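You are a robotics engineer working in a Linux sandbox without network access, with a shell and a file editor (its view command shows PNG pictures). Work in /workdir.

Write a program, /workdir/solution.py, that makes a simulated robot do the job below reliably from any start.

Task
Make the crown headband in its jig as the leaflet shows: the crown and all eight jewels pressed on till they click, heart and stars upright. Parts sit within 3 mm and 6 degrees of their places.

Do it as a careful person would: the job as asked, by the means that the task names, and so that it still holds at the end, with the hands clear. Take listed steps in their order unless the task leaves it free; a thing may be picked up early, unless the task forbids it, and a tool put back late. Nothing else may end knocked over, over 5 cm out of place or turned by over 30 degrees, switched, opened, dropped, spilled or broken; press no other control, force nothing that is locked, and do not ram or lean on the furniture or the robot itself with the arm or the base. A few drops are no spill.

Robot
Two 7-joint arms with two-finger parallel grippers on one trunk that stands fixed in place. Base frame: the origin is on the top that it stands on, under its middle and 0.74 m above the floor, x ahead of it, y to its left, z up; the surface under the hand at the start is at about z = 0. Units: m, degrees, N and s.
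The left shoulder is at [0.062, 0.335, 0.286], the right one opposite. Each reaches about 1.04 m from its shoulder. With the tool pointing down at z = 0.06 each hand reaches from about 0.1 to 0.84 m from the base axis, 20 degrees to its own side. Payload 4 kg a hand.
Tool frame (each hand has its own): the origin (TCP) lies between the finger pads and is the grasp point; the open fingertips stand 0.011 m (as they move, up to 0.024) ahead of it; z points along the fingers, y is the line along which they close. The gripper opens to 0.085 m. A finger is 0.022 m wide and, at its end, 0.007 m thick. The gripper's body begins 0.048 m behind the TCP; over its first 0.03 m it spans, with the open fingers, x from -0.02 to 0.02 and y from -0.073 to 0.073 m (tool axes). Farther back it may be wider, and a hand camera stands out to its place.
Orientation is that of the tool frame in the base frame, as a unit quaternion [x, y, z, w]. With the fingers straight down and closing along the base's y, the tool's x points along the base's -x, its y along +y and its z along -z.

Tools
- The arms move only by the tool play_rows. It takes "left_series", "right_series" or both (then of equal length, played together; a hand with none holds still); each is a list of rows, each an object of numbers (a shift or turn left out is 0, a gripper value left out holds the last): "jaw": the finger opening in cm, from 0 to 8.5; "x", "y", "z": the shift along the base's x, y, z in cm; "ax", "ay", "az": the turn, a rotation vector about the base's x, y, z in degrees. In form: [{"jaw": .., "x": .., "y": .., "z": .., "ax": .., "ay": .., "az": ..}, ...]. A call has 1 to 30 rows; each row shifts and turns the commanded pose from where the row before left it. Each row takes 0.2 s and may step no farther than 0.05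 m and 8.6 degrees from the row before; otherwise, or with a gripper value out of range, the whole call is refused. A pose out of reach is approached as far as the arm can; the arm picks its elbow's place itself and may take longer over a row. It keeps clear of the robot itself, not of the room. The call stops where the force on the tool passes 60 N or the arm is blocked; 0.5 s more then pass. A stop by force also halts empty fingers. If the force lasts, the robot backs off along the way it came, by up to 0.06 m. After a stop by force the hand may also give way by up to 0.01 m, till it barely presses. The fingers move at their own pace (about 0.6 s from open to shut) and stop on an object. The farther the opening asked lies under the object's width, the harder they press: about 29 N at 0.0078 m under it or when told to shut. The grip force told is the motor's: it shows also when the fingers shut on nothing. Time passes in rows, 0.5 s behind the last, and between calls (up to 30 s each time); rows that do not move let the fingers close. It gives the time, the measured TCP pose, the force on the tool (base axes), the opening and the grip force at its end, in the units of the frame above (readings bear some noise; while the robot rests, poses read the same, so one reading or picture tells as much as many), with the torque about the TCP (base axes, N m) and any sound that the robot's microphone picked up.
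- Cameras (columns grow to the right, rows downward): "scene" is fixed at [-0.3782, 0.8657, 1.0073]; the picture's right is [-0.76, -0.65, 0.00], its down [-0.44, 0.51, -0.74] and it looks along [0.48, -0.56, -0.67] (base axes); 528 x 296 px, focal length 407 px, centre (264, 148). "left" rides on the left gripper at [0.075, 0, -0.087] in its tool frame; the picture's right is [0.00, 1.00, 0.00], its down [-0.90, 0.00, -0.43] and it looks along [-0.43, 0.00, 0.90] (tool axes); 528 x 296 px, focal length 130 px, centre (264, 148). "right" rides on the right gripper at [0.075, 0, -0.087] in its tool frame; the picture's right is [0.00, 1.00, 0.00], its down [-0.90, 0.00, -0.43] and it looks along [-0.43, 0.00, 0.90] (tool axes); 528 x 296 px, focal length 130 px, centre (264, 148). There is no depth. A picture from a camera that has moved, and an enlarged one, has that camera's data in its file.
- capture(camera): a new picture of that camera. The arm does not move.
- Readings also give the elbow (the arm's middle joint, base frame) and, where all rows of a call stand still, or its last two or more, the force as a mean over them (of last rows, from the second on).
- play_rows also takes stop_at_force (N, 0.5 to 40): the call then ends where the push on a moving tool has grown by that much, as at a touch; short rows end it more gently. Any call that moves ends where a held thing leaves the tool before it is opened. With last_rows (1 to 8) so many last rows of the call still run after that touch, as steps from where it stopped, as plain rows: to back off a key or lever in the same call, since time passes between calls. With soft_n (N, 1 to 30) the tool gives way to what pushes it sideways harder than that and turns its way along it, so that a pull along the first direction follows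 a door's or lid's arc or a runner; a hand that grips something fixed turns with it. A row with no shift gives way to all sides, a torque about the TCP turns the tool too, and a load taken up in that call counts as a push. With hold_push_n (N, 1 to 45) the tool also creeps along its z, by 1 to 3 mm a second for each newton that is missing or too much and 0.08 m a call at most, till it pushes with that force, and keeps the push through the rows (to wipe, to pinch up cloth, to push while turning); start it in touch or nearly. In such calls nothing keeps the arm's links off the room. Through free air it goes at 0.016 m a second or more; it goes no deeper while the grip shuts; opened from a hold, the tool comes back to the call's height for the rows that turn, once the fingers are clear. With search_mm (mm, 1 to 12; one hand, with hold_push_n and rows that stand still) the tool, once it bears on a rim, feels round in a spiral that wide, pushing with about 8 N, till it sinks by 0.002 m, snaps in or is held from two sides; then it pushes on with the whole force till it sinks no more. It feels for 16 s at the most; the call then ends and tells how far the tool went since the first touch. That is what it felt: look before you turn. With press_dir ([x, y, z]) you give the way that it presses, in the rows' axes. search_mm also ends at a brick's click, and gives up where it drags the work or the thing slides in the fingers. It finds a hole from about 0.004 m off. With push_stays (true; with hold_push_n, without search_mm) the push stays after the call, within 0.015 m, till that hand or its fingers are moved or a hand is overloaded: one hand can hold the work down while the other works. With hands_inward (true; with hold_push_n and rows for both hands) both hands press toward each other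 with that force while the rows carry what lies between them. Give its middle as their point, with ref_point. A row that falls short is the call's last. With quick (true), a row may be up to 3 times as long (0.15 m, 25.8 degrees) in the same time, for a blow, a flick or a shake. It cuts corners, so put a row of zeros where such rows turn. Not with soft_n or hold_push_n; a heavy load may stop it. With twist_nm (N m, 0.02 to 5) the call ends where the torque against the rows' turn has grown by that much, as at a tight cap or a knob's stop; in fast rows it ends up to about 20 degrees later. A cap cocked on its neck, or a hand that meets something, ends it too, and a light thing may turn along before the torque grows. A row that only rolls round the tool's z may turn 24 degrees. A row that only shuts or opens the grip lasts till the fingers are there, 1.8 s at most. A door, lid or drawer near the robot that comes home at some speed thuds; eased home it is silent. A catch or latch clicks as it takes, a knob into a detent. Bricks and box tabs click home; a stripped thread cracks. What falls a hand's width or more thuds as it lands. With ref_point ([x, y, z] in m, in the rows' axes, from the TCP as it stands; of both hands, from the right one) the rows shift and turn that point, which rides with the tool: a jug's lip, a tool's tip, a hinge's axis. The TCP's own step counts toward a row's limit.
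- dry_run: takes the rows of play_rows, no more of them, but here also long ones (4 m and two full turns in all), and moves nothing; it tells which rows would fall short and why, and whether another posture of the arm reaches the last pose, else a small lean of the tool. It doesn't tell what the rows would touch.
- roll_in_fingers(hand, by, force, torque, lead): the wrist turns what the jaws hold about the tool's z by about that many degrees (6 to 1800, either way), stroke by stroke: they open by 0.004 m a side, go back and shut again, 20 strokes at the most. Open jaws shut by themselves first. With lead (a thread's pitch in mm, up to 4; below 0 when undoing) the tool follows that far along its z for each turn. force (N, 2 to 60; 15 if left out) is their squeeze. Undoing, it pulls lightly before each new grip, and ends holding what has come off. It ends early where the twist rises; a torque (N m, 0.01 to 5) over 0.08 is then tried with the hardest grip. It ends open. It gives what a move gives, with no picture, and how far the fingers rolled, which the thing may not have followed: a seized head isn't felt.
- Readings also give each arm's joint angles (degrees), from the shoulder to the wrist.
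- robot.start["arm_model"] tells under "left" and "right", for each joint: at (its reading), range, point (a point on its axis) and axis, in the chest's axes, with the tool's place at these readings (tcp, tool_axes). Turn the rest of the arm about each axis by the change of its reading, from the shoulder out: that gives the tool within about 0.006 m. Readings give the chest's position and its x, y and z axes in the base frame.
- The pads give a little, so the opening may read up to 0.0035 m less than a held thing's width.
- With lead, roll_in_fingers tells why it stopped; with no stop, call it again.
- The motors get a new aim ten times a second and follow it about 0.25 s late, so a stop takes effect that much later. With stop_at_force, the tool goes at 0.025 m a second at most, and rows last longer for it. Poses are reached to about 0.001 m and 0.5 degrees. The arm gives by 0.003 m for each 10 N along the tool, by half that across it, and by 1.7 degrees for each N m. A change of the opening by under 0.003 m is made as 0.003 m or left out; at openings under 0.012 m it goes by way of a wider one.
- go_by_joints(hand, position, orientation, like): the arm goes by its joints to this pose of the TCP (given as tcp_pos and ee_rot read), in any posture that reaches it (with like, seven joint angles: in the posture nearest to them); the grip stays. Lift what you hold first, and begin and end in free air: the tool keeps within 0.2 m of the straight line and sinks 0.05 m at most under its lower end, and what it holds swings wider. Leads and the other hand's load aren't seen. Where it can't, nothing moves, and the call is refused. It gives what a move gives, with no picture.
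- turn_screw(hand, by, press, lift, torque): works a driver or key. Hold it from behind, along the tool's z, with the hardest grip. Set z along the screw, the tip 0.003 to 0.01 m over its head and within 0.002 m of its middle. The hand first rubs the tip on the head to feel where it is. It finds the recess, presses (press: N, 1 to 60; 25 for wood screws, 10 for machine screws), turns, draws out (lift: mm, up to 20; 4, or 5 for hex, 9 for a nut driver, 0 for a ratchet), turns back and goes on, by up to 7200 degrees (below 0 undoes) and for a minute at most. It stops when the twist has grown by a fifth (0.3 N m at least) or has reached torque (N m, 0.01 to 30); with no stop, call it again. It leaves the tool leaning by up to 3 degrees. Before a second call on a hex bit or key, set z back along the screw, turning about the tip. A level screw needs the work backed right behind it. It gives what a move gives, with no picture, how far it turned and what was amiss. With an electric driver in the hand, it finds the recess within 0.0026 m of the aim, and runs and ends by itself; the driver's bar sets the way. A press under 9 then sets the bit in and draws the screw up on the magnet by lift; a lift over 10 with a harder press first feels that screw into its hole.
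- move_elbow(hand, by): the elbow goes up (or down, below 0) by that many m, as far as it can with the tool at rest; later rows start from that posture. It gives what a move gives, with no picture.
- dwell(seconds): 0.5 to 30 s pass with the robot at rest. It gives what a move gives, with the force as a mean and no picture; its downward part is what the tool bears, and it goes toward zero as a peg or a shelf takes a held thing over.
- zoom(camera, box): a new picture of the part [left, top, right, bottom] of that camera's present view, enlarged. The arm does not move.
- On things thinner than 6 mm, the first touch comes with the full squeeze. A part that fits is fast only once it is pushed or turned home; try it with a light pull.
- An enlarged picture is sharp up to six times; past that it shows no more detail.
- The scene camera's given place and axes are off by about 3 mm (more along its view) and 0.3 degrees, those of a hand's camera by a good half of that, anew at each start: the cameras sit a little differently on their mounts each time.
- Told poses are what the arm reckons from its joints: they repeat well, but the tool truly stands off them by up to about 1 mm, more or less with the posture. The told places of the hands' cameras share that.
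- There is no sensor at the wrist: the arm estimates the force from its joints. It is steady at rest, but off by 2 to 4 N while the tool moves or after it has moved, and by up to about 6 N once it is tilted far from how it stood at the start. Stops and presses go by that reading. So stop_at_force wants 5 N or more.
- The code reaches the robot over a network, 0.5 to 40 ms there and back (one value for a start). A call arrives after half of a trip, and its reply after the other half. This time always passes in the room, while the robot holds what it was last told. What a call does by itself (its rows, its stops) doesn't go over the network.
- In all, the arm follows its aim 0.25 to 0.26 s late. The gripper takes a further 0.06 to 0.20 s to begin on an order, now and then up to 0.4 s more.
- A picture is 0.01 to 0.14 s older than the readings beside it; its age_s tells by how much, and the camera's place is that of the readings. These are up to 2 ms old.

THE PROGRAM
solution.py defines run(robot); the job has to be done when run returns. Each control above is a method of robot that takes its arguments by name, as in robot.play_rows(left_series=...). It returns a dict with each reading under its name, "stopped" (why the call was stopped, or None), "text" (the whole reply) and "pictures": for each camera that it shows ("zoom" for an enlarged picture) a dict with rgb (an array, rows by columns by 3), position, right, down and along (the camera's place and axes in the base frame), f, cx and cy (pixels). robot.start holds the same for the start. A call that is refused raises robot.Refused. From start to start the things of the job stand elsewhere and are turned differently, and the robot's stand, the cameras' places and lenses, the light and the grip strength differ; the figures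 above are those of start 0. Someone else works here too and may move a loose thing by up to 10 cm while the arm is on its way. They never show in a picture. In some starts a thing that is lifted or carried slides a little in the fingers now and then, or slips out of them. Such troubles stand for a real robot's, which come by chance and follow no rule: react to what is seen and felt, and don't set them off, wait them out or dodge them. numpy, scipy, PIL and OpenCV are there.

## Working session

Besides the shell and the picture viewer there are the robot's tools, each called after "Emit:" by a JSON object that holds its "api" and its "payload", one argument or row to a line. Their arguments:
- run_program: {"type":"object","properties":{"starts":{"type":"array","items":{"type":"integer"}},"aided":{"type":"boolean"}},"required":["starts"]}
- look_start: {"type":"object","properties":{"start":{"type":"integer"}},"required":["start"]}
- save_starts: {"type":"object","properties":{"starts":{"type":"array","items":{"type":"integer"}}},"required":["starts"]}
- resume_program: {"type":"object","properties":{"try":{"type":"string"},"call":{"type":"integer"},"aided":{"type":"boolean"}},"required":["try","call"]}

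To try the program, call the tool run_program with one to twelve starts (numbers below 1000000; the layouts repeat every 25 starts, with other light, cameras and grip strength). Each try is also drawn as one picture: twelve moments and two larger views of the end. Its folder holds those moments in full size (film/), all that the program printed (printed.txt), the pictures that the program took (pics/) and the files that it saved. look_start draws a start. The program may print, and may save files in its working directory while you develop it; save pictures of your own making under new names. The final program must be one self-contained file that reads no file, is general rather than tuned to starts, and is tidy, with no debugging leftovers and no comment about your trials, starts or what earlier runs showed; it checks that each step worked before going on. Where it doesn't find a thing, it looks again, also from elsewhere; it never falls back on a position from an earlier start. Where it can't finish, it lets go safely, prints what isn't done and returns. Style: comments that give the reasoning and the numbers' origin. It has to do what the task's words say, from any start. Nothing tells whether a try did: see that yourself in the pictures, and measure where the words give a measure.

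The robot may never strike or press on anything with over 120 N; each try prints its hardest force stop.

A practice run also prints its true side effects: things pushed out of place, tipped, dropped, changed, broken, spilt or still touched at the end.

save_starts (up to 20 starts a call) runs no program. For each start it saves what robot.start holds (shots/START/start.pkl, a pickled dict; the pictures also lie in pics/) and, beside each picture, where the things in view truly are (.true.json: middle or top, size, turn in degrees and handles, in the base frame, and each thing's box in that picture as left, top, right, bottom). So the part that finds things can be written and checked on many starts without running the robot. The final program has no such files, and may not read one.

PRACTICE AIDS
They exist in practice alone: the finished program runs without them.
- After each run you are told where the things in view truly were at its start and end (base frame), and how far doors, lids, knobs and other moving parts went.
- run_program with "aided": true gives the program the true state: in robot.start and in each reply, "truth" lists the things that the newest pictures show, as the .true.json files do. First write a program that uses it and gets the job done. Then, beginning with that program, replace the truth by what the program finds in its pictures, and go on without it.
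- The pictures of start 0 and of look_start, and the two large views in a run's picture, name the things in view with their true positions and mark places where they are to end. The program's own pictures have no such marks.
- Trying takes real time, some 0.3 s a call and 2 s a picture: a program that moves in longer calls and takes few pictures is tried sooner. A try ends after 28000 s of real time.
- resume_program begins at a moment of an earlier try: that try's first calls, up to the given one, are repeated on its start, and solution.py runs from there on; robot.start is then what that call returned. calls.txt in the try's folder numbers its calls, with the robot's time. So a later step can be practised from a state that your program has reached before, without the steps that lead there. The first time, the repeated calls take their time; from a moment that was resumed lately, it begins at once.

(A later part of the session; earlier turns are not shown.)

```bash
cd /workdir && sed -n 1,360p src/p5_job.py
```

```text
# ---------------------------------------------------------------------------------------------
# The job
# ---------------------------------------------------------------------------------------------

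HIGH = 0.33  # a TCP height that clears the leaflet
HOVER = 0.09  # over a grip for the first close look: the camera sees the whole crown past the fingers
NEAR = 0.03  # for the second look; the two lines of sight differ by 12 degrees, which gives the height
CARRY_Z = 0.055  # a carried part's underside passes the tallest thing on the jig by 15 mm
JAW_GAP = 4 * MM  # room for each finger beside a part
TIP_GAP = 1.5 * MM  # the fingertips stay this far over a part's underside
TOUCH = 8  # N; the force estimate wanders by up to 4 N while the arm moves
FIRM = 32  # N; push fits take 30 N at the most
ATTEMPTS = 12
# A socket takes its pin from about 1 mm off. After a miss, try round it (mm, in the tool frame; x first,
# because the camera looks along it).
SEARCH = np.r_[[(0, 0)], ring(1.2, 6)[[0, 3, 1, 4, 2, 5], ::-1], [(0, 0)], ring(2.2, 6), [(0, 0)]]
# The tool's leans as it takes a fallen jewel and as it sets it down. Toward its camera it may lean by
# 30 degrees, away from it by 58, and still pass over what lies on the tray.
TIPPINGS = [(-30, 58), (-15, 45), (0, 55), (25, -30)]


class Plan:
    """How a part is taken and set: hold is the tool's pose in the part's frame."""

    def __init__(self, kind, arm, grip, hold, part, spin):
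        self.kind, self.arm, self.grip, self.hold = kind, arm, grip, hold
        self.part, self.spin = part, spin  # spin: how the part's frame ends up turned on its seat
        self.open = min(FULL_OPENING, grip.width + 2 * JAW_GAP)
        self.shut = max(0.0, grip.width - 0.012)  # the full squeeze comes at 8 mm under the width
        self.held_at = grip.width  # the opening as it reads with the part in the fingers

    def hand(self):
        """The hand with the part in it."""
        rim = apply(inv(self.hold), self.kind.outline.points[::6])
        return np.r_[HAND_BALLS, np.c_[rim, np.full(len(rim), self.kind.thick)]]


def tool_on(kind, grip, flip, lean):
    """The tool's pose in a part's frame. Where it leans, TIP_GAP holds for the pads' lower corner."""
    tips = -kind.thick + TIP_GAP + PAD_WIDTH / 2 * abs(np.sin(np.radians(lean)))
    # The crown is thin and one pad meets it in a single point, so that corner comes nearer to the point.
    beside = -lean / 5 * MM * (kind is CROWN)
    return grip.frame @ turn('z', flip) @ shift(beside, 0, tips) @ turn('y', lean) @ DOWN @ shift(z=-tip_ahead(grip.width))


def under_fingers(frame, width):
    """Points where the open fingers will come down beside a grip."""
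    return apply(frame, [(x * MM, side * (width / 2 + y * MM), -5 * MM)
                         for x in range(-10, 11, 4) for y in (3, 7, 11) for side in (-1, 1)])


def tool_on_fallen(grip, height, first, last):
    """The tool's pose in a level frame in a fallen jewel's middle, this high over the ground, for a tipping.

    The very tips take it, as near to the corner that will end lowest as the ground allows.
    """
    depth, lean = 1.2 * MM, np.radians(abs(first))
    beside = min(5 * MM, (height - 0.8 * MM - depth * np.cos(lean)) / (np.sin(lean) + 1e-6) - PAD_WIDTH / 2)
    return grip.frame @ turn('y', first) @ shift(-np.sign(last) * beside, 0, -depth) @ DOWN @ shift(z=-tip_ahead(grip.width))


class Job:
    def __init__(self, robot):
        self.robot = robot
        self.arms = [Arm(robot, 'left'), Arm(robot, 'right')]
        self.arm = self.arms[0]  # the one at work
        self.room = self.leaflet = self.tab = self.crown = None
        self.views = []  # the latest wide pictures of the loose parts
        self.emptied = []  # where those pictures still show a part that has been taken since
        self.measured_from = None  # the arm, and the tool's pose, that last measured the place to be filled
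        self.plan = None  # the latest one
        self.failed = []  # the tool's poses at the pick in plans that have not worked
        self.done = []  # (kind, place in the crown's frame) of the jewels that are on
        self.holding, self.gripped = None, False  # the plan of the part in the fingers; whether this attempt took one
        self.vacant = []  # the places on the tray that jewels were taken from
        self.lost = {}  # by kind: where a jewel last left the fingers without clicking

    # ----- getting about -----

    def other(self, arm):
        return self.arms[arm is self.arms[0]]

    def route(self, arm, goal, hand):
        """The poses of the best way to goal: straight up, then one or two swings by the joints."""
        other = self.other(arm).body(self.other(arm).tool, self.other(arm).joints)

        def gap(T, joints):
            body = arm.body(T, joints, hand)
            return min(self.room.clearance(body), gap_between(body, other))

        if arm.joints_for(goal) is None:
            raise Trouble('the %s arm does not reach there' % arm.side)
        # The room is known to about 1 cm, so 3 cm are wanted, unless an end of the way has less.
        wanted = min(0.03, gap(arm.aim, arm.joints), gap(goal, arm.joints_for(goal)))
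        best, lowest = None, np.inf
        for detour, height in product([None, (0.07, 0), (-0.07, 0), (0, 0.07), (0, -0.07)], np.arange(0, 0.37, 0.03)):
            cost = max(0, height - min(arm.aim[2, 3], goal[2, 3])) + 0.05 * (detour is not None)
            if cost >= lowest:
                continue
            up, over = arm.lifted(arm.aim, height), arm.lifted(goal, height)
            stops, joints = [up, over], [arm.joints if up is arm.aim else arm.joints_for(up), arm.joints_for(over)]
            if detour:
                stops.insert(1, shift(*detour) @ arm.tool_at(np.mean(joints, axis=0)))
                joints.insert(1, arm.joints_for(stops[1]))
                if joints[1] is None:
                    continue
            path = [(arm.tool_at(q), q) for a, b in zip(joints, joints[1:]) for q in np.linspace(a, b, 15)]
            least = min(gap(T, q) for T, q in path)
            sag = min(up[2, 3], over[2, 3]) - min(T[2, 3] for T, _ in path)
            cost += 10 * max(0, wanted - least)
            if cost < lowest and sag < 0.012 and least > min(0.008, wanted) - 4 * MM:
                best, lowest = stops, cost
        if best is None:
            raise Trouble('no clear way for the %s arm' % arm.side)
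        return best

    def travel(self, arm, goal, hand=HAND_BALLS):
        up, *swings = self.route(arm, goal, hand)
        if not ((up is arm.aim or arm.move(up)) and all(arm.swing_to(T) for T in swings)
                and (swings[-1] is goal or arm.move(goal))):
            raise Trouble('the hand was stopped on its way')

    def take_over(self, arm, tools):
        """Make this the arm at work, and park the other one clear of its way between these tool poses."""
        self.arm, other = arm, self.other(arm)
        joints = [arm.joints_for(T) for T in tools]
        swept = np.concatenate([arm.body(arm.tool_at(q), q) for q in np.linspace(joints[0], joints[-1], 5)])
        now = arm.body(arm.tool, arm.joints)
        spots = []
        for swing in range(-75, 76, 15):
            T = pose((*other.shoulder[:2], HIGH)) @ turn('z', swing) @ shift(0.27) @ turn('z', 180) @ DOWN
            body = other.body(T, other.joints_for(T))
            if self.room.clearance(body) > 0.03 and gap_between(body, now) > 0.03:
                spots.append((min(0.15, gap_between(body, swept)) - 0.05 * distance(T, other.tool), T))
        room, best = max(spots, key=lambda spot: spot[0], default=(0, None))
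        if best is not None and (other.tool[2, 3] < HIGH - 0.03
                                 or gap_between(other.body(other.tool, other.joints), swept) < room - 0.02):
            self.travel(other, best)

    def strain(self, arm, T):
        """(cost, joints) for working at tool pose T and looking from above it; None if that can't be done."""
        joints = arm.joints_for(T)
        if joints is None or arm.joints_for(raised(T, HOVER)) is None:
            return None
        gap = self.room.clearance(arm.body(T, joints))
        # One unit of cost is worth a degree of lean.
        cost = 400 * max(0, 0.03 - gap) + 600 * max(0, 0.02 - gap) + max(0, joints[3] - 140)
        return (cost, joints) if gap > -0.01 else None

    def choose(self, kind, part, seat, view=None):
        """The best arm, grip and lean that serve both where the part lies and on its seat.

        Near its own shoulder an arm can't hold the tool upright. It then leans about the line
        on which the fingers close, so the pads still lie flat and the part stays level.
        """
        best, lowest = None, np.inf
        spins = [turn('z', a) for a in range(0, 360, kind.symmetry)]
        for lean in sorted(range(-21, 22, 3), key=abs):
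            for arm, grip, flip in product(self.arms, kind.grips, (0, 180)):
                hold = tool_on(kind, grip, flip, lean)
                base = abs(lean) + grip.cost
                if base >= lowest:
                    continue
                picks, places = ([(spin, *s) for spin in spins if self.fingers_fit(T @ spin @ grip.frame, grip.width)
                                  and (s := self.strain(arm, T @ spin @ hold))] for T in (part, seat))
                for (start, cost_1, joints_1), (end, cost_2, joints_2) in product(picks, places):
                    tool = part @ start @ hold
                    cost = (base + cost_1 + cost_2 + np.abs(joints_1 - joints_2).sum() / 80
                            + np.abs(joints_1 - arm.joints).sum() / 160
                            + 3 * (not self.is_measured(kind, arm, seat @ end @ hold))
                            + self.penalty(tool))
                    if view is not None:
                        cost += 8 * self.wood_under_fingers(view, part @ grip.frame, grip.width)
                    if cost < lowest:
                        best, lowest = Plan(kind, arm, grip, hold, part @ start, end), cost
        if best is None:
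            raise Trouble('neither arm can take the %s to its place' % kind.name)
        self.plan = best
        return best

    def penalty(self, tool):
        return 15 * sum(distance(tool, T) < 0.02 and angle(tool, T) < 25 for T in self.failed)

    def fingers_fit(self, frame, width):
        """Whether the fingers, leaning and open, stay clear of the crown's studs and of the jewels that are on."""
        if self.crown is None:
            return True
        points = [[(x * MM, y * MM, 0) for _, (x, y) in STEPS]] + [apply(T, kind.outline.points) for kind, T in self.done]
        x, y, _ = np.abs(apply(inv(frame) @ self.crown, np.concatenate(points))).T
        beside = (y > width / 2 - 2 * MM) & (y < width / 2 + JAW_GAP + PAD_THICK + 1 * MM)
        return not (beside & (x < PAD_WIDTH / 2 + 4 * MM)).any()

    @staticmethod
    def wood_under_fingers(view, frame, width):
        """The table is grey, so colour beside the crown is wood, which may stand in a finger's way."""
        return (view.sample(view.saturation, view.project(under_fingers(frame, width))[None]) > 0.25).mean()

    # ----- finding things -----

    def survey(self):
        """Raise the hands, calibrate their cameras, and find the leaflet and the band."""
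        for arm in self.arms:
            # A hand may start astride the leaflet's top edge, so it first goes straight up.
            arm.move(raised(arm.tool, max(0, HIGH - 0.02 - arm.tool[2, 3])), 0.04, FULL_OPENING)
        scene = self.robot.start['pictures']['scene']
        views = [View(scene, told_frame(scene), white_balance(scene['rgb']))]
        pending = list(self.arms)
        # The walls aren't known yet, so the hands stay close in front of the trunk.
        for x, y, z in ((0.275, 0.17, HIGH), (0.24, 0.14, HIGH + 0.04), (0.22, 0.2, HIGH)):
            for arm in self.arms[::-1]:
                if not arm.move(shift(x, np.copysign(y, arm.shoulder[1]), z) @ DOWN, 0.04):
                    raise Trouble('the hand was stopped on its way to look around')
            pending = [arm for arm in pending if not arm.calibrate()]
            self.views = [arm.look_around() for arm in self.arms]
            views += self.views
            self.tab = find_tab(views[1:])
            self.leaflet = None if self.tab is None else find_leaflet(views, self.tab)
            if self.leaflet is not None and not pending:
                break
        if self.leaflet is None:
            raise Trouble('the band and the leaflet were not both found')
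        self.room = Room(self.tab, self.leaflet, self.arms)
        self.views += [arm.look_at(shift(0.25, arm.tool[1, 3]), 0.15, 0.35) for arm in self.arms]

    def look_from(self, spot, yaws, leans=(0,)):
        """Bring a hand to this spot, pointing down, at the easiest of these turns; False if neither gets there."""
        ways = [(s[0] + 3 * (arm is not self.arm) + abs(lean) + np.abs(s[1] - arm.joints).sum() / 160, arm, T)
                for arm, yaw, lean in product(self.arms, yaws, leans)
                if (s := self.strain(arm, T := spot @ turn('z', yaw) @ turn('y', lean) @ DOWN))]
        for _, arm, T in sorted(ways, key=lambda way: way[0])[:3]:
            try:
                self.take_over(arm, [T])
                self.travel(arm, T)
                return True
            except (Trouble, self.robot.Refused) as trouble:
                print('Trouble:', trouble)
        return False

    def lookouts(self, last_seen):
        """Yields wide pictures: first those at hand, then new ones from along the table."""
        yield self.views
        spots = [self.tab @ shift(x, -0.04, 0.17) for x in (0, 0.22, -0.22, 0.42, -0.42)]
        for yaws in ((90, 270), (0, 180)):
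            for spot in sorted(spots, key=lambda T: distance(T, last_seen)):
                if self.look_from(spot, yaws):
                    below = raised(self.arm.aim, -spot[2, 3]) @ shift(0.03)
                    self.views = [self.arm.look_around(), self.arm.look_at(below, 0.11, 0.16)]
                    self.emptied = []
                    yield self.views

    def seated(self):
        return [hull_of(kind, self.crown @ place) for kind, place in self.done]

    def search_by_colour(self, kind, last_seen):
        """Yields where a loose part of this kind seems to lie, to within a centimetre or two."""
        step, rim, turn_step = (4 * MM, 10 * MM, 10) if kind is CROWN else (2 * MM, 5 * MM, 36)
        for views in self.lookouts(last_seen):
            # The leaflet's drawings look like the parts, and so do the jewels that are on.
            ignored = [leaflet_face(self.leaflet)] + self.seated() + self.emptied
            found = search_views(views, ignored, colour_map(kind), shift(*self.tab[:2, 3], kind.rest_z), 0.55, step,
                                 kind.polygons, np.arange(0, kind.symmetry, turn_step), rim, 1 if kind is CROWN else 12)
            for score, T in found:
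                # From afar, bits of the pink band pass for red or pink jewels.
                from_band = -cv2.pointPolygonTest(BAND.astype(np.float32), tuple((inv(self.tab) @ T)[:2, 3] / MM), True)
                if score > (0.8 if kind in (HEART, PINK) and from_band < 16 else 0.45):
                    yield T
                    break

    def match_fallen(self, kind, guess, spread):
        """(score, pose, view) from a new picture. The crown's discs with their studs look like settings."""
        discs = [hull_of(GREEN, self.crown @ shift(x * MM, y * MM)) for x, y in DISCS]
        view = self.arm.look_at(guess, spread + 0.015, spread + 0.015)
        return *match_solid(view, kind, guess, spread, [leaflet_face(self.leaflet)] + self.seated() + discs), view

    def search_by_edges(self, kind):
        """Yields where a lost jewel seems to lie. It bounces, so the search goes 0.2 m round, square by square."""
        middle = shift(*self.lost[kind][:2, 3], kind.rest_z)
        squares = [middle @ shift(0.08 * i, 0.08 * j) for i, j in product(range(-2, 3), repeat=2) if abs(i * j) < 4]
        squares.sort(key=lambda T: distance(T, middle))

        def in_view(square):
            x, y, z = (inv(self.arm.tool) @ square)[:3, 3]
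            return z > 0.14 and -0.08 < x < 0.15 and abs(y) < 0.2

        while squares:
            square = squares.pop(next((i for i, T in enumerate(squares) if in_view(T)), 0))
            if in_view(square) or self.look_from(raised(square, 0.17), range(0, 360, 30), (0, -15, 15)):
                score, T, _ = self.match_fallen(kind, square, 0.042)
                if score > 0.3:
                    yield T

    def locate(self, kind, last_seen, again):
        """A loose part's rough pose, or None. For a jewel that has fallen over, also the picture of it."""
        if kind not in self.lost:
            return next(self.search_by_colour(kind, last_seen), None), None
        searches = [self.search_by_colour(kind, last_seen), self.search_by_edges(kind)]
        for rough in chain(*searches[::-1] if again else searches):
            if self.look_from(shift(*rough[:2, 3], 0.03 + HOVER), range(0, 360, 30), (0, -15, 15)):
                score, T, view = self.match_fallen(kind, rough, 0.025)
                if score > 0.35:
                    return T, view if tilt_of(T) > 45 else None
        return None, None

    def measure_tab(self, plan):
        """Measure the tab from the pose in which the crown will be set, so that the arm's errors cancel."""
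        arm, edge = plan.arm, hue_edge(BAND_HUE)
        self.travel(arm, raised(self.tab @ CROWN_SEAT @ plan.hold, HOVER))
        view = arm.look_at(self.tab @ shift(y=-0.03), 0.07, 0.06)
        plane = shift(*self.tab[:3, 3])
        _, tab = search_views([view], [], lambda v: v.colour(BAND_HUE), plane, 0.16, 1.5 * MM, [BAND, TAB_CORNERS],
                              yaw_of(self.tab) + np.arange(-14, 15, 2), 5 * MM)[0]
        views = []
        for height, reaches in ((HOVER, (4, 2.5, 1.5, 1)), (NEAR, (1.5, 1))):
            arm.move(raised(tab @ CROWN_SEAT @ plan.hold, height))
            views.append(arm.look_at(tab, 0.03, 0.014))
            stages = [(r * MM, edge) for r in reaches] + [(0.6 * MM, any_edge)]
            tab, quality = fit_outline(views, tab, TAB_OUTLINE, stages, (5, 5, 0.5, 0.1, 0.1, 3))
            if quality < 0.5:
                raise Trouble("the band's tab was not made out")
        self.tab, self.measured_from = tab, (arm, arm.tool)
        arm.move(raised(arm.aim, HOVER - NEAR))

    def measure_crown(self, arm, tool):
        """Measure the crown on the jig from two heights over this tool pose; the arm ends at the upper one.

        The band has a millimetre of play in the jig, so each press shifts the crown a little;
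        its height and tilt stay. Returns close pictures of the jewel that was set last.
        """
        views, close = [], []
        for height in (NEAR + 0.01, HOVER):
            arm.move(raised(tool, height), opening=FULL_OPENING)
            views.append(arm.look_at(self.crown, 0.074, 0.05))
            close += [arm.look_at(self.crown @ place, 0.016, 0.016) for _, place in self.done[-1:]]
        level = flat(*self.crown[:3, 3], yaw_of(self.crown))
        crown, quality = fit_part(views, CROWN, level, 4 * MM, (3, 3, 0.15 if self.done else 0.4, 0.1, 0.1, 3), self.done)
        if quality < 0.5:
            raise Trouble('the crown was not made out on the jig')
        self.crown, self.measured_from = crown, (arm, tool)
        return close

    def seat(self, place):
        return self.tab @ CROWN_SEAT if place is None else self.crown @ place

    def is_measured(self, kind, arm, tool):
        return bool(self.measured_from) and self.measured_from[0] is arm and (
            kind is not CROWN or angle(self.measured_from[1], tool) < 90)

    def prepare(self, plan, place):
        """Have the seat measured by the arm that will fill it; True if the arm had to go there."""
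        arm, tool = plan.arm, self.seat(place) @ plan.spin @ plan.hold
        self.take_over(arm, [plan.part @ plan.hold, tool])
        if self.is_measured(plan.kind, arm, tool):
            return False
        if place is None:
            self.measure_tab(plan)
        else:
            self.travel(arm, raised(tool, HOVER))
            self.measure_crown(arm, tool)
        return True
```

```bash
cd /workdir && sed -n 360,700p src/p5_job.py
```

```text
        return True

    # ----- picking -----

    def sight(self, plan):
        """From above the part: a new wide picture, and the part's pose fitted in a close one."""
        arm, kind = plan.arm, plan.kind
        self.views, self.emptied = [arm.look_around()], []
        view = arm.look_at(plan.part, kind.radius + 0.025, kind.radius + 0.025)
        score, part = match_part(view, kind, plan.part, 0.03, self.seated())
        if score < 0.3:
            raise Trouble('the %s is no longer where it was seen' % kind.name)
        view = arm.look_at(part, kind.radius + 0.008, kind.radius + 0.008)
        if kind is CROWN:
            fits = [fit_part([view], kind, T, 9 * MM, (10, 10, 12, 12, 12, 6)) for T in (part, plan.part)]
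        else:
            # A jewel that has slipped out may lie on the jig or on the crown; its apparent size tells.
            starts = [match_part(view, kind, at_height(part, z, view), 0.005)[1] for z in (kind.rest_z, 0.024, 0.036)]
            fits = [fit_part([view], kind, T, 2.5 * MM, (5, 5, 3, 0.3, 0.3, 10)) for T in starts]
        part, quality = max(fits, key=lambda fit: fit[1] + 0.1 * (fit is fits[0]))
        if quality < 0.4:
            raise Trouble('the %s was not made out' % kind.name)
        return part, view

    @staticmethod
    def feel_height(plan, view):
        """Pictures give a jewel's height to 3 mm only, so the open fingertips feel for what it stands on."""
        arm = plan.arm
        if arm.touch_down((plan.part @ plan.hold)[2, 3] - TIP_GAP, (2.5, 5)):
            plan.part = at_height(plan.part, lowest_corner(arm.tool, arm.opening) + SETTING, view)
        arm.move(raised(arm.aim, (plan.part @ plan.hold - arm.aim)[2, 3]))

    def pick(self, kind, rough, place):
        """Take the part. Returns the plan, with hold as the part really sits in the fingers."""
        plan = self.choose(kind, rough, self.seat(place))
        for _ in range(3):
            self.prepare(plan, place)
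            arm = plan.arm
            self.travel(arm, raised(plan.part @ plan.hold, HOVER))
            part, view = self.sight(plan)
            plan = self.choose(kind, part, self.seat(place), view if kind is CROWN else None)
            if plan.arm is arm and not self.prepare(plan, place):
                break
        if angle(arm.aim, plan.part @ plan.hold) > 20:
            self.travel(arm, raised(plan.part @ plan.hold, HOVER))
        # Two more looks, the last with the fingers round the part: it may have been moved meanwhile.
        views, tilt = [view], 10 if kind is CROWN else 0.3
        for height, reach in ((NEAR, 4 * MM), (0 if kind is CROWN else 2.5 * MM, 1.5 * MM)):
            goal = plan.part @ shift(z=height) @ plan.hold
            if height == NEAR:
                arm.move(goal, opening=plan.open)
            else:
                free = arm.move(goal, 0.005, stop_at_force=TOUCH)
                if distance(arm.tool, goal) > (3 if free else 1.5) * MM:
                    raise Trouble('something is in the way of the hand at the ' + kind.name)
            views.append(arm.look_at(plan.part, kind.radius + 0.005, kind.radius + 0.005))
            plan.part, _ = fit_part(views, kind, plan.part, reach, (5, 5, 5, tilt, tilt, 10))
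            if fit_part(views[-1:], kind, plan.part, 1 * MM, (0.3,) * 6)[1] < 0.35:
                self.views = []
                raise Trouble('the %s has moved' % kind.name)
        if kind is not CROWN:
            self.feel_height(plan, views[-1])
        goal = plan.part @ plan.hold
        if distance(arm.aim, goal) > 0.7 * MM:
            arm.move(goal, 0.002, stop_at_force=TOUCH)
        arm.grip(plan.shut)
        self.holding, self.emptied, self.gripped = plan, [hull_of(kind, plan.part)], True
        if kind is not CROWN and kind not in self.lost:
            self.vacant.append(plan.part @ shift(z=-SETTING))
        if abs(arm.opening - plan.grip.width) > 2.5 * MM:
            raise Trouble('the fingers did not close squarely on the ' + kind.name)
        plan.hold, plan.held_at = inv(plan.part) @ arm.tool, arm.opening
        self.check_hold(plan, lifted=False)
        return plan

    @staticmethod
    def check_opening(plan):
        if abs(plan.arm.opening - plan.held_at) > (4 if plan.kind is CROWN else 1.2) * MM:
            raise Trouble('the %s has slipped in the fingers, or out of them' % plan.kind.name)

    def check_hold(self, plan, lifted=True):
        """Measure how the part sits in the fingers now."""
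        arm, kind = plan.arm, plan.kind
        self.check_opening(plan)
        guess = arm.tool @ inv(plan.hold)
        if kind is CROWN:
            views = [arm.look_at(guess @ shift(x), 0.04, 0.05) for x in (-0.036, 0.036)]
            part, quality = fit_part(views, kind, guess, 4 * MM, (3,) * 6)
        else:
            # A jewel's apparent size changes with the light, so one picture gives only its line of sight.
            # On the ground its height is known; once lifted, it slides along the fingers, if at all.
            views = [arm.look_at(guess, 0.016, 0.016)]
            part, quality = fit_part(views, kind, guess, 2.5 * MM, (2, 2, 2, 0.2, 0.2, 8))
            part = onto_plane(part, guess[:3, 3], arm.tool[:3, 0] if lifted else guess[:3, 2], views[0])
        if quality < 0.35:
            raise Trouble('the %s was not made out in the fingers' % kind.name)
        plan.hold = inv(part) @ views[0].tool

    # ----- standing a fallen jewel up -----

    def choose_tipping(self, kind, part, view):
        """A plan to take a fallen jewel, and the tool's pose in which to set it down, further upright, on the tray.

        From its side, a jewel tips onto its base after a turn of 35 degrees; 55 are wanted.
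        One that is upside down is first turned by 88 degrees, onto its side.
        """
        if tilt_of(part) > 170:
            frames = [part @ turn('z', a + grip.angle) @ turn('y', 180) for grip in kind.grips
                      for a in range(0, 360, kind.symmetry)]
            frames, wanted = [(T @ turn('z', flip), sense) for T in frames for flip in (0, 180) for sense in (1, -1)], 88
        else:
            level = flat(*part[:3, 3], np.degrees(np.arctan2(*-part[1::-1, 2])))  # the stone points along its -x
            frames, wanted = [(level, 1), (level @ turn('z', 180), -1)], 55
        best, lowest = None, np.inf
        for arm, (first, last) in product(self.arms, TIPPINGS):
            # The leaning hand is low over the table, so it stays on the side away from the jig.
            spots = [flat(*spot[:3, 3], yaw) @ turn('y', last) for spot in self.vacant for yaw in range(0, 360, 15)]
            downs = [(*s, spot) for spot in spots if spot[:2, 2] @ unit((self.tab - spot)[:2, 3]) < 0.2
                     and (s := self.strain(arm, spot @ DOWN @ shift(z=-0.03)))]
            for frame, sense in frames:
                outline = cv2.convexHull(np.float32(apply(inv(frame) @ part, kind.solid.setting)[..., :2].reshape(-1, 2) / MM))
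                grip = Grip([outline[:, 0]], 0)
                hold = tool_on_fallen(grip, kind.solid.height(part), first, last)
                take = self.strain(arm, frame @ hold)
                if not (downs and take and np.sign(last) == sense and self.fingers_fit(frame, grip.width)):
                    continue
                cost, spot = min(((c + np.abs(joints - take[1]).sum() / 80, spot) for c, joints, spot in downs), key=lambda d: d[0])
                cost += (take[0] + 0.5 * abs(wanted - abs(last - first)) + self.penalty(frame @ hold)
                         + 20 * self.clutter(view, frame @ grip.frame, grip.width))
                if cost < lowest:
                    best, lowest = (Plan(kind, arm, grip, hold, frame, None), spot @ turn('y', -first) @ hold), cost
        if best is None:
            raise Trouble('neither arm can take the fallen ' + kind.name)
        self.plan = best[0]
        return best

    @staticmethod
    def clutter(view, frame, width):
        """The share of the ground under the open fingers that doesn't look like the rest of it."""
        colours = view.sample(view.rgb, view.project(under_fingers(frame, width))[None])[0]
        return (np.abs(colours - np.median(colours, axis=0)).max(axis=1) > 30).mean()

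    def tip_up(self, kind, part, view):
        """Take a fallen jewel with a leaning hand and set it on the tray with the hand leaning the other way."""
        plan, down = self.choose_tipping(kind, part, view)
        arm, height = plan.arm, kind.solid.height(part)
        self.take_over(arm, [plan.part @ plan.hold, down])
        self.travel(arm, raised(plan.part @ plan.hold, 0.05))
        score, seen, second = self.match_fallen(kind, part, 0.025)
        if score < 0.3:
            raise Trouble('the fallen %s was not made out' % kind.name)
        # It may lie on the table, the tray, the jig or the crown: two lines of sight tell which, and touch the rest.
        plan.part[:3, 3] = seen[:3, 3]
        plan.part = at_height(plan.part, np.clip(crossing([(part, view), (seen, second)])[2], height, 0.03 + height), second)
        goal = plan.part @ plan.hold
        goal = raised(goal, plan.part[2, 3] - height - lowest_corner(goal, plan.open))  # the tips on the ground
        arm.move(raised(goal, 0.025), opening=plan.open)
        if not arm.move(raised(goal, 5 * MM), 0.005, stop_at_force=TOUCH):
            raise Trouble('something is in the way of the hand at the fallen ' + kind.name)
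        if arm.touch_down(goal[2, 3], np.arange(-2.5, 10, 2.5)):
            plan.part = at_height(plan.part, lowest_corner(arm.tool, arm.opening) + height, second)
        arm.move(raised(arm.aim, (plan.part @ plan.hold - arm.aim)[2, 3] + 1 * MM))
        arm.move(plan.part @ plan.hold, 0.003, stop_at_force=TOUCH)
        arm.grip(plan.shut)
        self.holding, self.gripped, plan.held_at = plan, True, arm.opening
        if abs(arm.opening - plan.grip.width) > 4 * MM:
            raise Trouble('the fingers did not close on the fallen ' + kind.name)
        arm.move(raised(arm.aim, CARRY_Z + 0.01), 0.01)
        # Whichever is lower will meet the tray: the jewel or a corner of the fingertips.
        middle = down @ inv(plan.hold)
        lowest = min(middle[2, 3] - kind.solid.height(middle @ inv(plan.part) @ part), lowest_corner(down, plan.grip.width))
        down = raised(down, middle[2, 3] - lowest)
        self.travel(arm, raised(down, CARRY_Z), plan.hand())
        arm.move(raised(down, 5 * MM), 0.008, stop_at_force=TOUCH)
        arm.touch_down(down[2, 3], np.arange(-1.5, 7, 1.5))
        arm.move(raised(arm.aim, (arm.tool - arm.aim)[2, 3]))
        arm.grip(plan.open)
        self.holding, self.views, self.lost[kind] = None, [], arm.tool
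        arm.move(raised(arm.aim, CARRY_Z), 0.006)
        arm.grip(FULL_OPENING)

    # ----- setting -----

    @staticmethod
    def line_up(arm, home):
        """Come down over home; returns the aim that gets there. The joints stick by up to a millimetre."""
        aim = home
        for height in (11, 9, 7.5, 6.5):
            arm.move(raised(aim, height * MM), 0.003)
            miss = (home - arm.tool)[:3, 3] * (1, 1, 0)
            if np.linalg.norm(miss) < 0.25 * MM:
                break
            aim = pose(0.8 * miss) @ aim
        return aim

    @staticmethod
    def press(arm, home, entered):
        """Push down toward home till it clicks; returns how far over home the tool came to rest.

        The arm is a spring of 1.4 to 3 N/mm, so aiming deeper raises the push. A part that is held
        up higher than entered has missed, and a firm push would only tip it in the fingers.
        """
        idle, start = arm.force[2], max(-3, (home - arm.aim)[2, 3] / MM)
        for depth in np.r_[start:3:1.5, 3:30:2.5] * MM:
            arm.move(raised(home, -depth), 0.0015)
            rest = (arm.tool - home)[2, 3]
            if arm.clicked or arm.force[2] - idle > FIRM or (rest > entered and rest + depth > 2.5 * MM):
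                break
        # Ease off, or the tool would plunge to its aim when the fingers let go.
        arm.move(raised(home, rest), 0.005)
        return rest

    def push_on_top(self, arm, spot):
        """A part that has entered but gave way in the grip is pushed home with the shut fingertips."""
        # If the tool leans by 3 degrees or more, the lower edge of the tips has to do the pushing.
        edge = np.clip(20 * arm.aim[2, 0], -1, 1) * (PAD_WIDTH / 2 - 1 * MM)
        home = pose(spot, arm.aim[:3, :3]) @ shift(edge, 0, -tip_ahead(0))
        arm.move(raised(arm.aim, 0.035), 0.01)
        arm.grip(0)
        arm.move(raised(home, 0.01), 0.01)
        self.press(arm, home, np.inf)

    def place(self, plan, place):
        """Carry the part to its seat, press it home and let go."""
        arm, kind = plan.arm, plan.kind
        seat = self.seat(place) @ plan.spin
        height = CARRY_Z + kind.thick + (PEGS if kind is CROWN else 0)
        arm.move(raised(arm.aim, max(0.02, height - plan.part[2, 3])), 0.01)
        self.check_opening(plan)
        self.travel(arm, raised(seat @ plan.hold, height - seat[2, 3]), plan.hand())
        # A pin has entered once it is over half way in. After a miss, the felt height of its top tells that better.
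        pin = PEGS if kind is CROWN else STUD
        entered, misses, arm.clicked = 0.45 * pin, [], False
        for offset in SEARCH:
            arm.move(raised(seat @ plan.hold, 0.016), 0.008)
            self.check_hold(plan)
            rest = self.press(arm, self.line_up(arm, seat @ plan.hold @ shift(*offset * MM)), entered)
            self.measured_from = None
            if arm.clicked or rest < entered:
                break
            misses.append(rest)
            entered = max(misses) - 0.4 * pin
        else:
            raise Trouble('the %s does not go into its place' % kind.name)
        arm.grip(plan.open)
        self.holding = None
        for _ in range(2):
            if not arm.clicked:
                self.push_on_top(arm, apply(seat, BETWEEN_PEGS if kind is CROWN else (0, 0, STONE)))
        if not arm.clicked:
            self.views = []
            raise Trouble('the %s did not click' % kind.name)
        if place is None:
            self.crown = seat
        else:
            self.done.append((kind, place))

    def inspect(self, plan, place):
        """Rise from a part that has clicked and see that it sits in its place."""
        arm, kind, tool = plan.arm, plan.kind, plan.arm.aim
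        arm.move(raised(tool, 0.016), 0.008)
        close = self.measure_crown(arm, tool)
        if place is None:
            seat, part = self.seat(place), self.crown
        else:
            seat = self.seat(place) @ plan.spin
            if match_part(close[0], kind, seat, 0.005)[0] < 0.3:
                self.done.pop()
                raise Trouble('the %s is not on the crown' % kind.name)
            part, _ = fit_part(close, kind, seat, 2.5 * MM, (3, 3, 0.5, 0.2, 0.2, 8))
        if distance(part, seat) > 3 * MM or (kind.symmetry > 36 and angle(part, seat) > 6):
            print('The %s has clicked, but does not look straight.' % kind.name)

    def let_go(self):
        """After trouble: set down what is held where it was taken, open the fingers and rise."""
        arm, plan, self.holding = self.arm, self.holding, None
        if plan and arm.opening > plan.grip.width - 6 * MM:
            goal = plan.part @ plan.hold
            if distance(arm.aim, goal) > 0.01:
                arm.move(arm.lifted(arm.aim, goal[2, 3] + CARRY_Z), 0.01)
                try:
                    self.travel(arm, raised(goal, CARRY_Z), plan.hand())
                except (Trouble, self.robot.Refused):
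                    goal = raised(arm.aim, goal[2, 3] - arm.aim[2, 3])
                arm.move(raised(goal, -1 * MM), 0.005, stop_at_force=TOUCH)
        if plan:
            arm.grip(plan.open)
            self.views = []
        arm.move(arm.lifted(arm.aim, 0.12), 0.01)
        arm.grip(FULL_OPENING)

    def attach(self, kind, place):
        """Put one part on, trying again after trouble; returns whether it is on."""
        last_seen, self.failed, count, searches = self.tab, [], len(self.done), 0
        for attempt in range(ATTEMPTS):
            self.plan, self.gripped = None, False
            try:
                part, fallen = self.locate(kind, last_seen, attempt > 0)
                if part is None:
                    searches += 1
                    raise Trouble('no %s is to be seen' % kind.name)
                last_seen = part
                if fallen:
                    self.tip_up(kind, part, fallen)
                else:
                    plan = self.pick(kind, part, place)
                    self.place(plan, place)
                    self.inspect(plan, place)
            except (Trouble, self.robot.Refused) as trouble:
                print('Trouble:', trouble)
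                if self.gripped and kind is not CROWN:
                    self.lost[kind] = self.arm.tool
                if self.plan:
                    self.failed.append(self.plan.part @ self.plan.hold)
                self.let_go()
            if self.crown is not None if place is None else len(self.done) > count:
                return True
            if searches == 2:
                break
        return False


def run(robot):
    job = Job(robot)
    to_do = [(CROWN, None)] + [(kind, shift(x * MM, y * MM, SETTING)) for kind, (x, y) in STEPS]
    try:
        job.survey()
        while to_do and job.attach(*to_do[0]):
            to_do.pop(0)
    except (Trouble, robot.Refused) as trouble:
        print('Trouble:', trouble)
    job.arm.move(job.arm.lifted(job.arm.aim, 0.18))
    if to_do:
        print('Not done:', ', '.join(kind.name for kind, _ in to_do))
    else:
        print('The crown and all eight jewels have clicked into their places.')
```

```bash
cd /workdir && ls my runs && cat my/drop1.py my/d1.py my/d2.py my/h.py my/sum.py
```

```text
my:
a.png
b.png
ba.py
ba1.npy
ba2.npy
ba2.py
c.png
common.py
d1.py
d2.py
d3.py
dbg.py
drop1.py
e1.py
e2.py
e3.py
e4.py
e5.py
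fall.py
fb.py
h.py
hh.sh
j1.py
kin.py
l1.py
lib.py
lv.py
m.py
m1.npy
mont.py
mont0.png
mont1.png
mont2.png
sl.py
sl2.py
st.py
sub.py
sum.py
t1.py
t2.py
t3.py
t4.py
t5.py
t6.py
t7.py
t8.py
t9.py
tab.py
truth.py
u.py
v1.py
walls.py

runs:
002_start1
004_start9
005_start1
006_start1
007_start1
008_start1
009_start25
009_start27
009_start28
009_start29
009_start31
009_start34
009_start35
009_start38
009_start39
009_start41
009_start42
009_start43
010_start1
011_start1
012_start1
013_start1
014_start1
015_start1
016_start0
016_start13
016_start14
016_start17
016_start18
016_start2
016_start3
016_start9
017_start13
018_start0
018_start13
018_start14
018_start17
018_start18
018_start9
019_start1
019_start14
019_start17
019_start9
020_start100
020_start101
020_start102
020_start103
020_start104
020_start105
020_start106
020_start107
020_start108
020_start109
020_start110
020_start111
021_start105
022_start105
023_start105
023_start109
023_start112
023_start113
023_start114
023_start115
023_start116
023_start117
023_start118
023_start119
023_start120
023_start121
024_start102
024_start105
024_start115
024_start118
024_start119
024_start121
024_start122
024_start123
024_start124
024_start125
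024_start126
024_start127
025_start1
025_start121
025_start14
025_start17
025_start2
025_start9

# ---- practice harness: drop jewels and photograph them ----
def run(robot):
    job = Job(robot); rng = np.random.default_rng(int(abs(robot.start['left_tcp_pos'][0]) * 1e4) + int(robot.start['pictures']['left']['rgb'].sum()) % 1000)
    DATA = []
    job.survey(); job.attach(CROWN, None)
    for kind, (x, y) in STEPS:
        place = shift(x * MM, y * MM, SETTING)
        try:
            plan = job.pick(kind, job.locate(kind, job.tab), place); arm = plan.arm
            arm.move(raised(arm.aim, 0.055), 0.01)
            goal = job.seat(place) @ plan.spin @ plan.hold; u = rng.uniform(0, 1)
            T = arm.aim.copy(); T[:2, 3] += u * (goal - T)[:2, 3]; T[2, 3] += rng.uniform(0, 0.03)
            for lean in rng.permutation([-25, 25]).tolist() + [0]:
                if job.strain(arm, T @ turn('y', lean)): T = T @ turn('y', lean); break
            job.travel(arm, T, plan.hand())
            arm.play([{'jaw': 4.0, 'x': float(rng.uniform(-1, 1)), 'y': float(rng.uniform(-1, 1))}] * 2); arm.aim = arm.tool
            at = arm.tool.copy(); job.holding = None
            arm.move(arm.lifted(arm.aim, 0.14), opening=FULL_OPENING)
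            r = robot.capture(camera=arm.side); wide = arm.view_of(r['pictures'][arm.side])
            tr = r['truth']; tr = tr['things'] if isinstance(tr, dict) else tr; things = [t for t in tr if kind.name in str(t)]
            P('TRUTH', things)
            done = [d['p'] for d in DATA if d['kind'] == kind.name]
            pos = [np.array(t['centre']) for t in things]
            if not pos: continue
            p = min(pos, key=lambda p: np.linalg.norm(p[:2] - at[:2, 3]) + 1 * any(np.linalg.norm(p - q) < 0.004 for q in done))
            rec = dict(kind=kind.name, p=p, at=at, wide=slim(wide), views=[], tab=job.tab, crown=job.crown, truth=things); DATA.append(rec)
            ways = [(s[0], T) for yaw in range(0, 360, 30) if (s := job.strain(arm, T := flat(*p[:2], 0.03, yaw) @ DOWN))]
            ways.sort(key=lambda w: w[0] + angle(w[1], arm.tool) / 50)
            picks = ways[:1] + [w for w in ways if 80 < angle(w[1], ways[0][1]) < 130][:1]
            for _, T in picks:
                job.travel(arm, raised(T, HOVER))
                rec['views'].append(slim(arm.look_at(shift(*p), 0.07, 0.07)))
                rec['views'].append(slim(arm.look_at(shift(*p), 0.02, 0.02)))
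                arm.move(raised(T, NEAR + 0.01)); rec['views'].append(slim(arm.look_at(shift(*p), 0.02, 0.02)))
                arm.move(raised(T, HOVER))
            job.views = [arm.look_around()]; job.emptied = [apply(shift(*d['p']), ring(16, 8)[:, [0, 1, 0]] * [MM, MM, 0]) for d in DATA]
        except (Trouble, robot.Refused) as e:
            print(kind.name, e); job.let_go()
    pickle.dump(DATA, open('drops.pkl', 'wb'))
exec(open('/workdir/my/lv.py').read())
D=[]
for d in sorted(glob.glob('/workdir/runs/025*')):
    for r in pickle.load(open(d+'/drops.pkl','rb')):
        t=min(r['truth'],key=lambda t:np.linalg.norm(np.array(t['centre'])-r['p'])); r['t']=t; r['run']=d.split('start')[1]; D.append(r)
if __name__=='__main__' and len(sys.argv)>1 and sys.argv[1]=='show':
    ims=[]
    for i,r in enumerate(D):
        t=r['t']; print(i,r['run'],r['kind'][:5],t['centre'],'tilt',t['tilt'],t['foot_top_z'],'moved %.0f'%(np.linalg.norm(r['p'][:2]-r['at'][:2,3])*1000),len(r['views']))
        if len(r['views'])>2 and t['tilt']>5:
            im=r['views'][2]['rgb'][28:268,144:384].copy(); cv2.putText(im,f"{i} t{t['tilt']}",(3,15),0,.5,(255,255,0)); ims.append(im)
    put('a.png',ims,5)
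exec(open('/workdir/my/d1.py').read().split("if __name__")[0]); exec(open('/workdir/my/fall.py').read())
import time
K={k.name:k for k in JEWELS}; K['red heart']=HEART
def full(d):
    v=View(dict(rgb=d['rgb'],f=d['f'],cx=d['centre'][0],cy=d['centre'][1]),d['frame'],np.ones(3,np.float32),d['tool'],d['opening']); return v
def dr(v,k,T):
    o=k.solid.edges.where(k.solid.shows(unit(apply(inv(T),v.eye)))); im=v.rgb.clip(0,255).astype(np.uint8).copy()
    for p in v.project(apply(T,o.points)): cv2.circle(im,(int(round((p[0]-.5)*16)),int(round((p[1]-.5)*16))),8,(255,255,0),-1,cv2.LINE_AA,4)
    return im
if __name__=='__main__':
  ims=[]
  for i,r in enumerate(D):
    if not r['views'] or i in(24,2): continue
    t=r['t']; k=K[r['kind']]; line=f"{i} {r['kind'][:4]} t{t['tilt']:3d}"
    floor=r['p'][2]-(0.006 if t['tilt'] in(0,180) else 0.0073)
    for j in (1,4):
        if j>=len(r['views']): continue
        v=full(r['views'][j]); t0=time.time()
        B=match_fallen(v,k,np.r_[r['p'][:2],floor if len(sys.argv)>1 else 0.004],0.012)
        s,T,e=B[0]; tl=tilt_of(T); riv=next((b for b in B if np.degrees(np.arccos(np.clip(b[1][:3,2]@T[:3,2],-1,1)))>30))
        c=apply(T,(0,0,-0.0023))
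        line+=f" | {s:.2f} e{e:.2f} t{tl:3.0f}{' ' if abs(tl-t['tilt'])<5 else 'X'} riv {riv[0]:.2f} t{tilt_of(riv[1]):3.0f} err {((c-r['p'])*1000).round(0)}"
        if j==1 and t['tilt']>5: ims.append(cv2.resize(dr(v,k,T)[58:238,174:354],(200,200))); cv2.putText(ims[-1],str(i),(3,15),0,.5,(255,255,0))
    print(line,f'{time.time()-t0:.1f}s')
  put('a.png',ims,6)
# offline planning harness
import glob,pickle,sys,time,os
exec(''.join(open(f).read() for f in sorted(glob.glob('/workdir/src/p[1-5]*.py'))))
from PIL import Image
exec(open('/workdir/my/truth.py').read())
np.set_printoptions(suppress=True,linewidth=200,precision=2)
class R: pass
def mv(self,goal,*a,**k):
    self.aim=self.tool=goal; q=self.joints_for(goal)
    if q is None: STAT['unreach']=STAT.get('unreach',0)+1
    else: self.joints=q
    return True
Arm.move=mv; Arm.swing_to=mv
_route=Job.route
def route(self,arm,goal,balls):
    st=_route(self,arm,goal,balls); js=[arm.joints if st[0] is arm.aim else arm.joints_for(st[0])]+[arm.joints_for(T) for T in st[1:]]
    path=[arm.tool_at(q) for a,b in zip(js,js[1:]) for q in np.linspace(a,b,40)]
    g=min(self.room.clearance(arm.body(arm.tool_at(q),q,balls)) for a,b in zip(js,js[1:]) for q in np.linspace(a,b,40)); STAT['gap']=min(STAT.get('gap',1),g)
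    if len(st)>2: STAT['detour']=STAT.get('detour',0)+1
    if balls is not HAND_BALLS: STAT['carry']=max(STAT.get('carry',0),max(T[2,3] for T in path))
    o=self.arms[arm is self.arms[0]]
    def pts(a,q):
        L=a.links(q); e=apply(L[2],a.points[3]); w=apply(a.tool_at(q),(0,0,-WRIST_TO_TCP)); t=a.tool_at(q)
        return np.r_[np.linspace(a.shoulder,e,8)[2:],np.linspace(e,w,8),apply(t,HAND_BALLS[:,:3])]
    po=pts(o,o.joints); STAT['arms']=min(STAT.get('arms',1),min(np.linalg.norm(pts(arm,q)[:,None]-po,axis=2).min() for a,b in zip(js,js[1:]) for q in np.linspace(a,b,10)))
    return st
Job.route=route
def sim(n,rng=None):
    global STAT; STAT={}
    r=R(); r.start=pickle.load(open(f'/workdir/shots/{n}/start.pkl','rb')); j=Job(r); T=truth(n)
    j.tab=true_tab(n); j.leaflet=true_leaf(n); j.room=Room(j.tab,j.leaflet,j.arms)
    for a in j.arms: a.move(shift(.275,np.copysign(.17,a.shoulder[1]),HIGH)@DOWN)
    crown=tp(T['gold crown'][0],.018) if 'gold crown' in T else flat(.094,-.122,.018,70)
    tray=tp(T['jewel tray'][0]) if 'jewel tray' in T else flat(.161,-.143,0,-85)
    offs=[(0,0),(-.05,.05),(.05,-.05),(0,.05),(.05,0),(-.05,0),(.05,.05),(-.05,-.05)]; out=[]
    def jit(P):
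        if rng is None: return P
        for _ in range(100):
            a=rng.uniform(0,6.28); Q=shift(*(rng.uniform(.03,.1)*np.array([np.cos(a),np.sin(a)])))@P@turn('z',rng.uniform(-180,180))
            x,y=(inv(j.tab)@Q)[:2,3]
            if j.room.clearance(np.array([[*Q[:3,3],.07 if P is crown else .015]]))>0 and (abs(x)>(.14 if P is crown else .09) or y>.12) and y>-.25: return Q
        return P
    for k,(kind,xy) in enumerate([(CROWN,None)]+STEPS):
        place=None if xy is None else shift(xy[0]*MM,xy[1]*MM,SETTING)
        part=jit(crown if xy is None else tray@flat(*offs[k-1],kind.rest_z,25+(k>1)*17*k))
        try:
            seat=j.seat(place); p=j.choose(kind,part,seat); a=p.arm; tool=seat@p.spin@p.hold
            j.take_over(a,[p.part@p.hold,tool])
            if not j.is_measured(kind,a,tool): j.travel(a,raised(tool,HOVER)); j.measured_from=(a,tool)
            j.travel(a,raised(p.part@p.hold,HOVER)); a.move(p.part@p.hold); under=kind.thick+(.007 if kind is CROWN else 0)
            a.move(raised(a.aim,max(.02,CARRY_Z+under-p.part[2,3]))); j.travel(a,raised(tool,CARRY_Z+under-seat[2,3]),p.hand()); a.move(raised(tool,HOVER))
            out.append(f"{a.side[0]}{kind.grips.index(p.grip)}/{180-tilt_of(tool):.0f}/{min(j.room.clearance(a.body(X,a.joints_for(X))) for X in (p.part@p.hold,tool))*1000:.0f}")
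        except Trouble as e: out.append('!'+str(e)[:9]+str((part[:2,3]*1000).round()))
        if place is None: j.crown=seat
        else: j.done.append((kind,place))
    print(n,*out,{k:round(float(v),3) for k,v in STAT.items()},flush=True)
if __name__=='__main__':
    seed=int(sys.argv[1])
    for n in (map(int,sys.argv[2:]) if sys.argv[2:] else range(25)): sim(n,np.random.default_rng(seed*100+n) if seed else None)
import sys,re,glob
for d in sorted(glob.glob(f'/workdir/runs/{sys.argv[1]}_*'),key=lambda s:int(s.split('start')[1])):
    L=open(d+'/log.txt').read().split('\n'); out=[]; cur=None
    for l in L:
        if l.startswith('=='): cur=[l.split()[1][:3]]; out.append(cur); mq=1
        elif cur is None: continue
        elif l.startswith('  plan'):
            m=re.search(r'plan (\w)\w+ across (\S+).*tilt (\S+)',l); cur[1:2]=[f'{m[1]}{float(m[2]):.0f}/{float(m[3]):.0f}']
        elif 'check_hold' in l:
            m=re.search(r'd=\[(.*?)\] \[(.*?)\]',l); a=[float(x) for x in m[1].split()]; b=[float(x) for x in m[2].split()]
            if abs(abs(a[0])*.76-abs(a[2])*.65)>1 or abs(a[1])>1 or max(map(abs,b))>6: cur.append(f'slip{[round(x,1) for x in a]}{[round(x) for x in b]}'.replace(' ',''))
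        if 'fit#' in l:
            q=float(re.search(r'q=(\S+)',l)[1])
            if q<.55 and 'sight' not in l: cur.append(f'q{q}@{l.split()[1][:7]}')
        if l.startswith('   felt'): m=l.replace(')','').split(); cur.append(f'f{m[1]}/{float(m[3])-float(m[1]):+.1f}')
        if 'PRESS' in l:
            z=l.split('[')[1].strip(']').split()[2]; cur.append(('ok' if 'True' in l else 'MISS')+z)
        if 'TROUBLE' in l: cur.append('T:'+l[l.index('(')+2:][:60].split("')")[0].split('")')[0])
        if '!!' in l: cur.append('!!'+l[l.index('['):][:50])
    print(d.split('start')[1],' | '.join(' '.join(c) for c in out))
```

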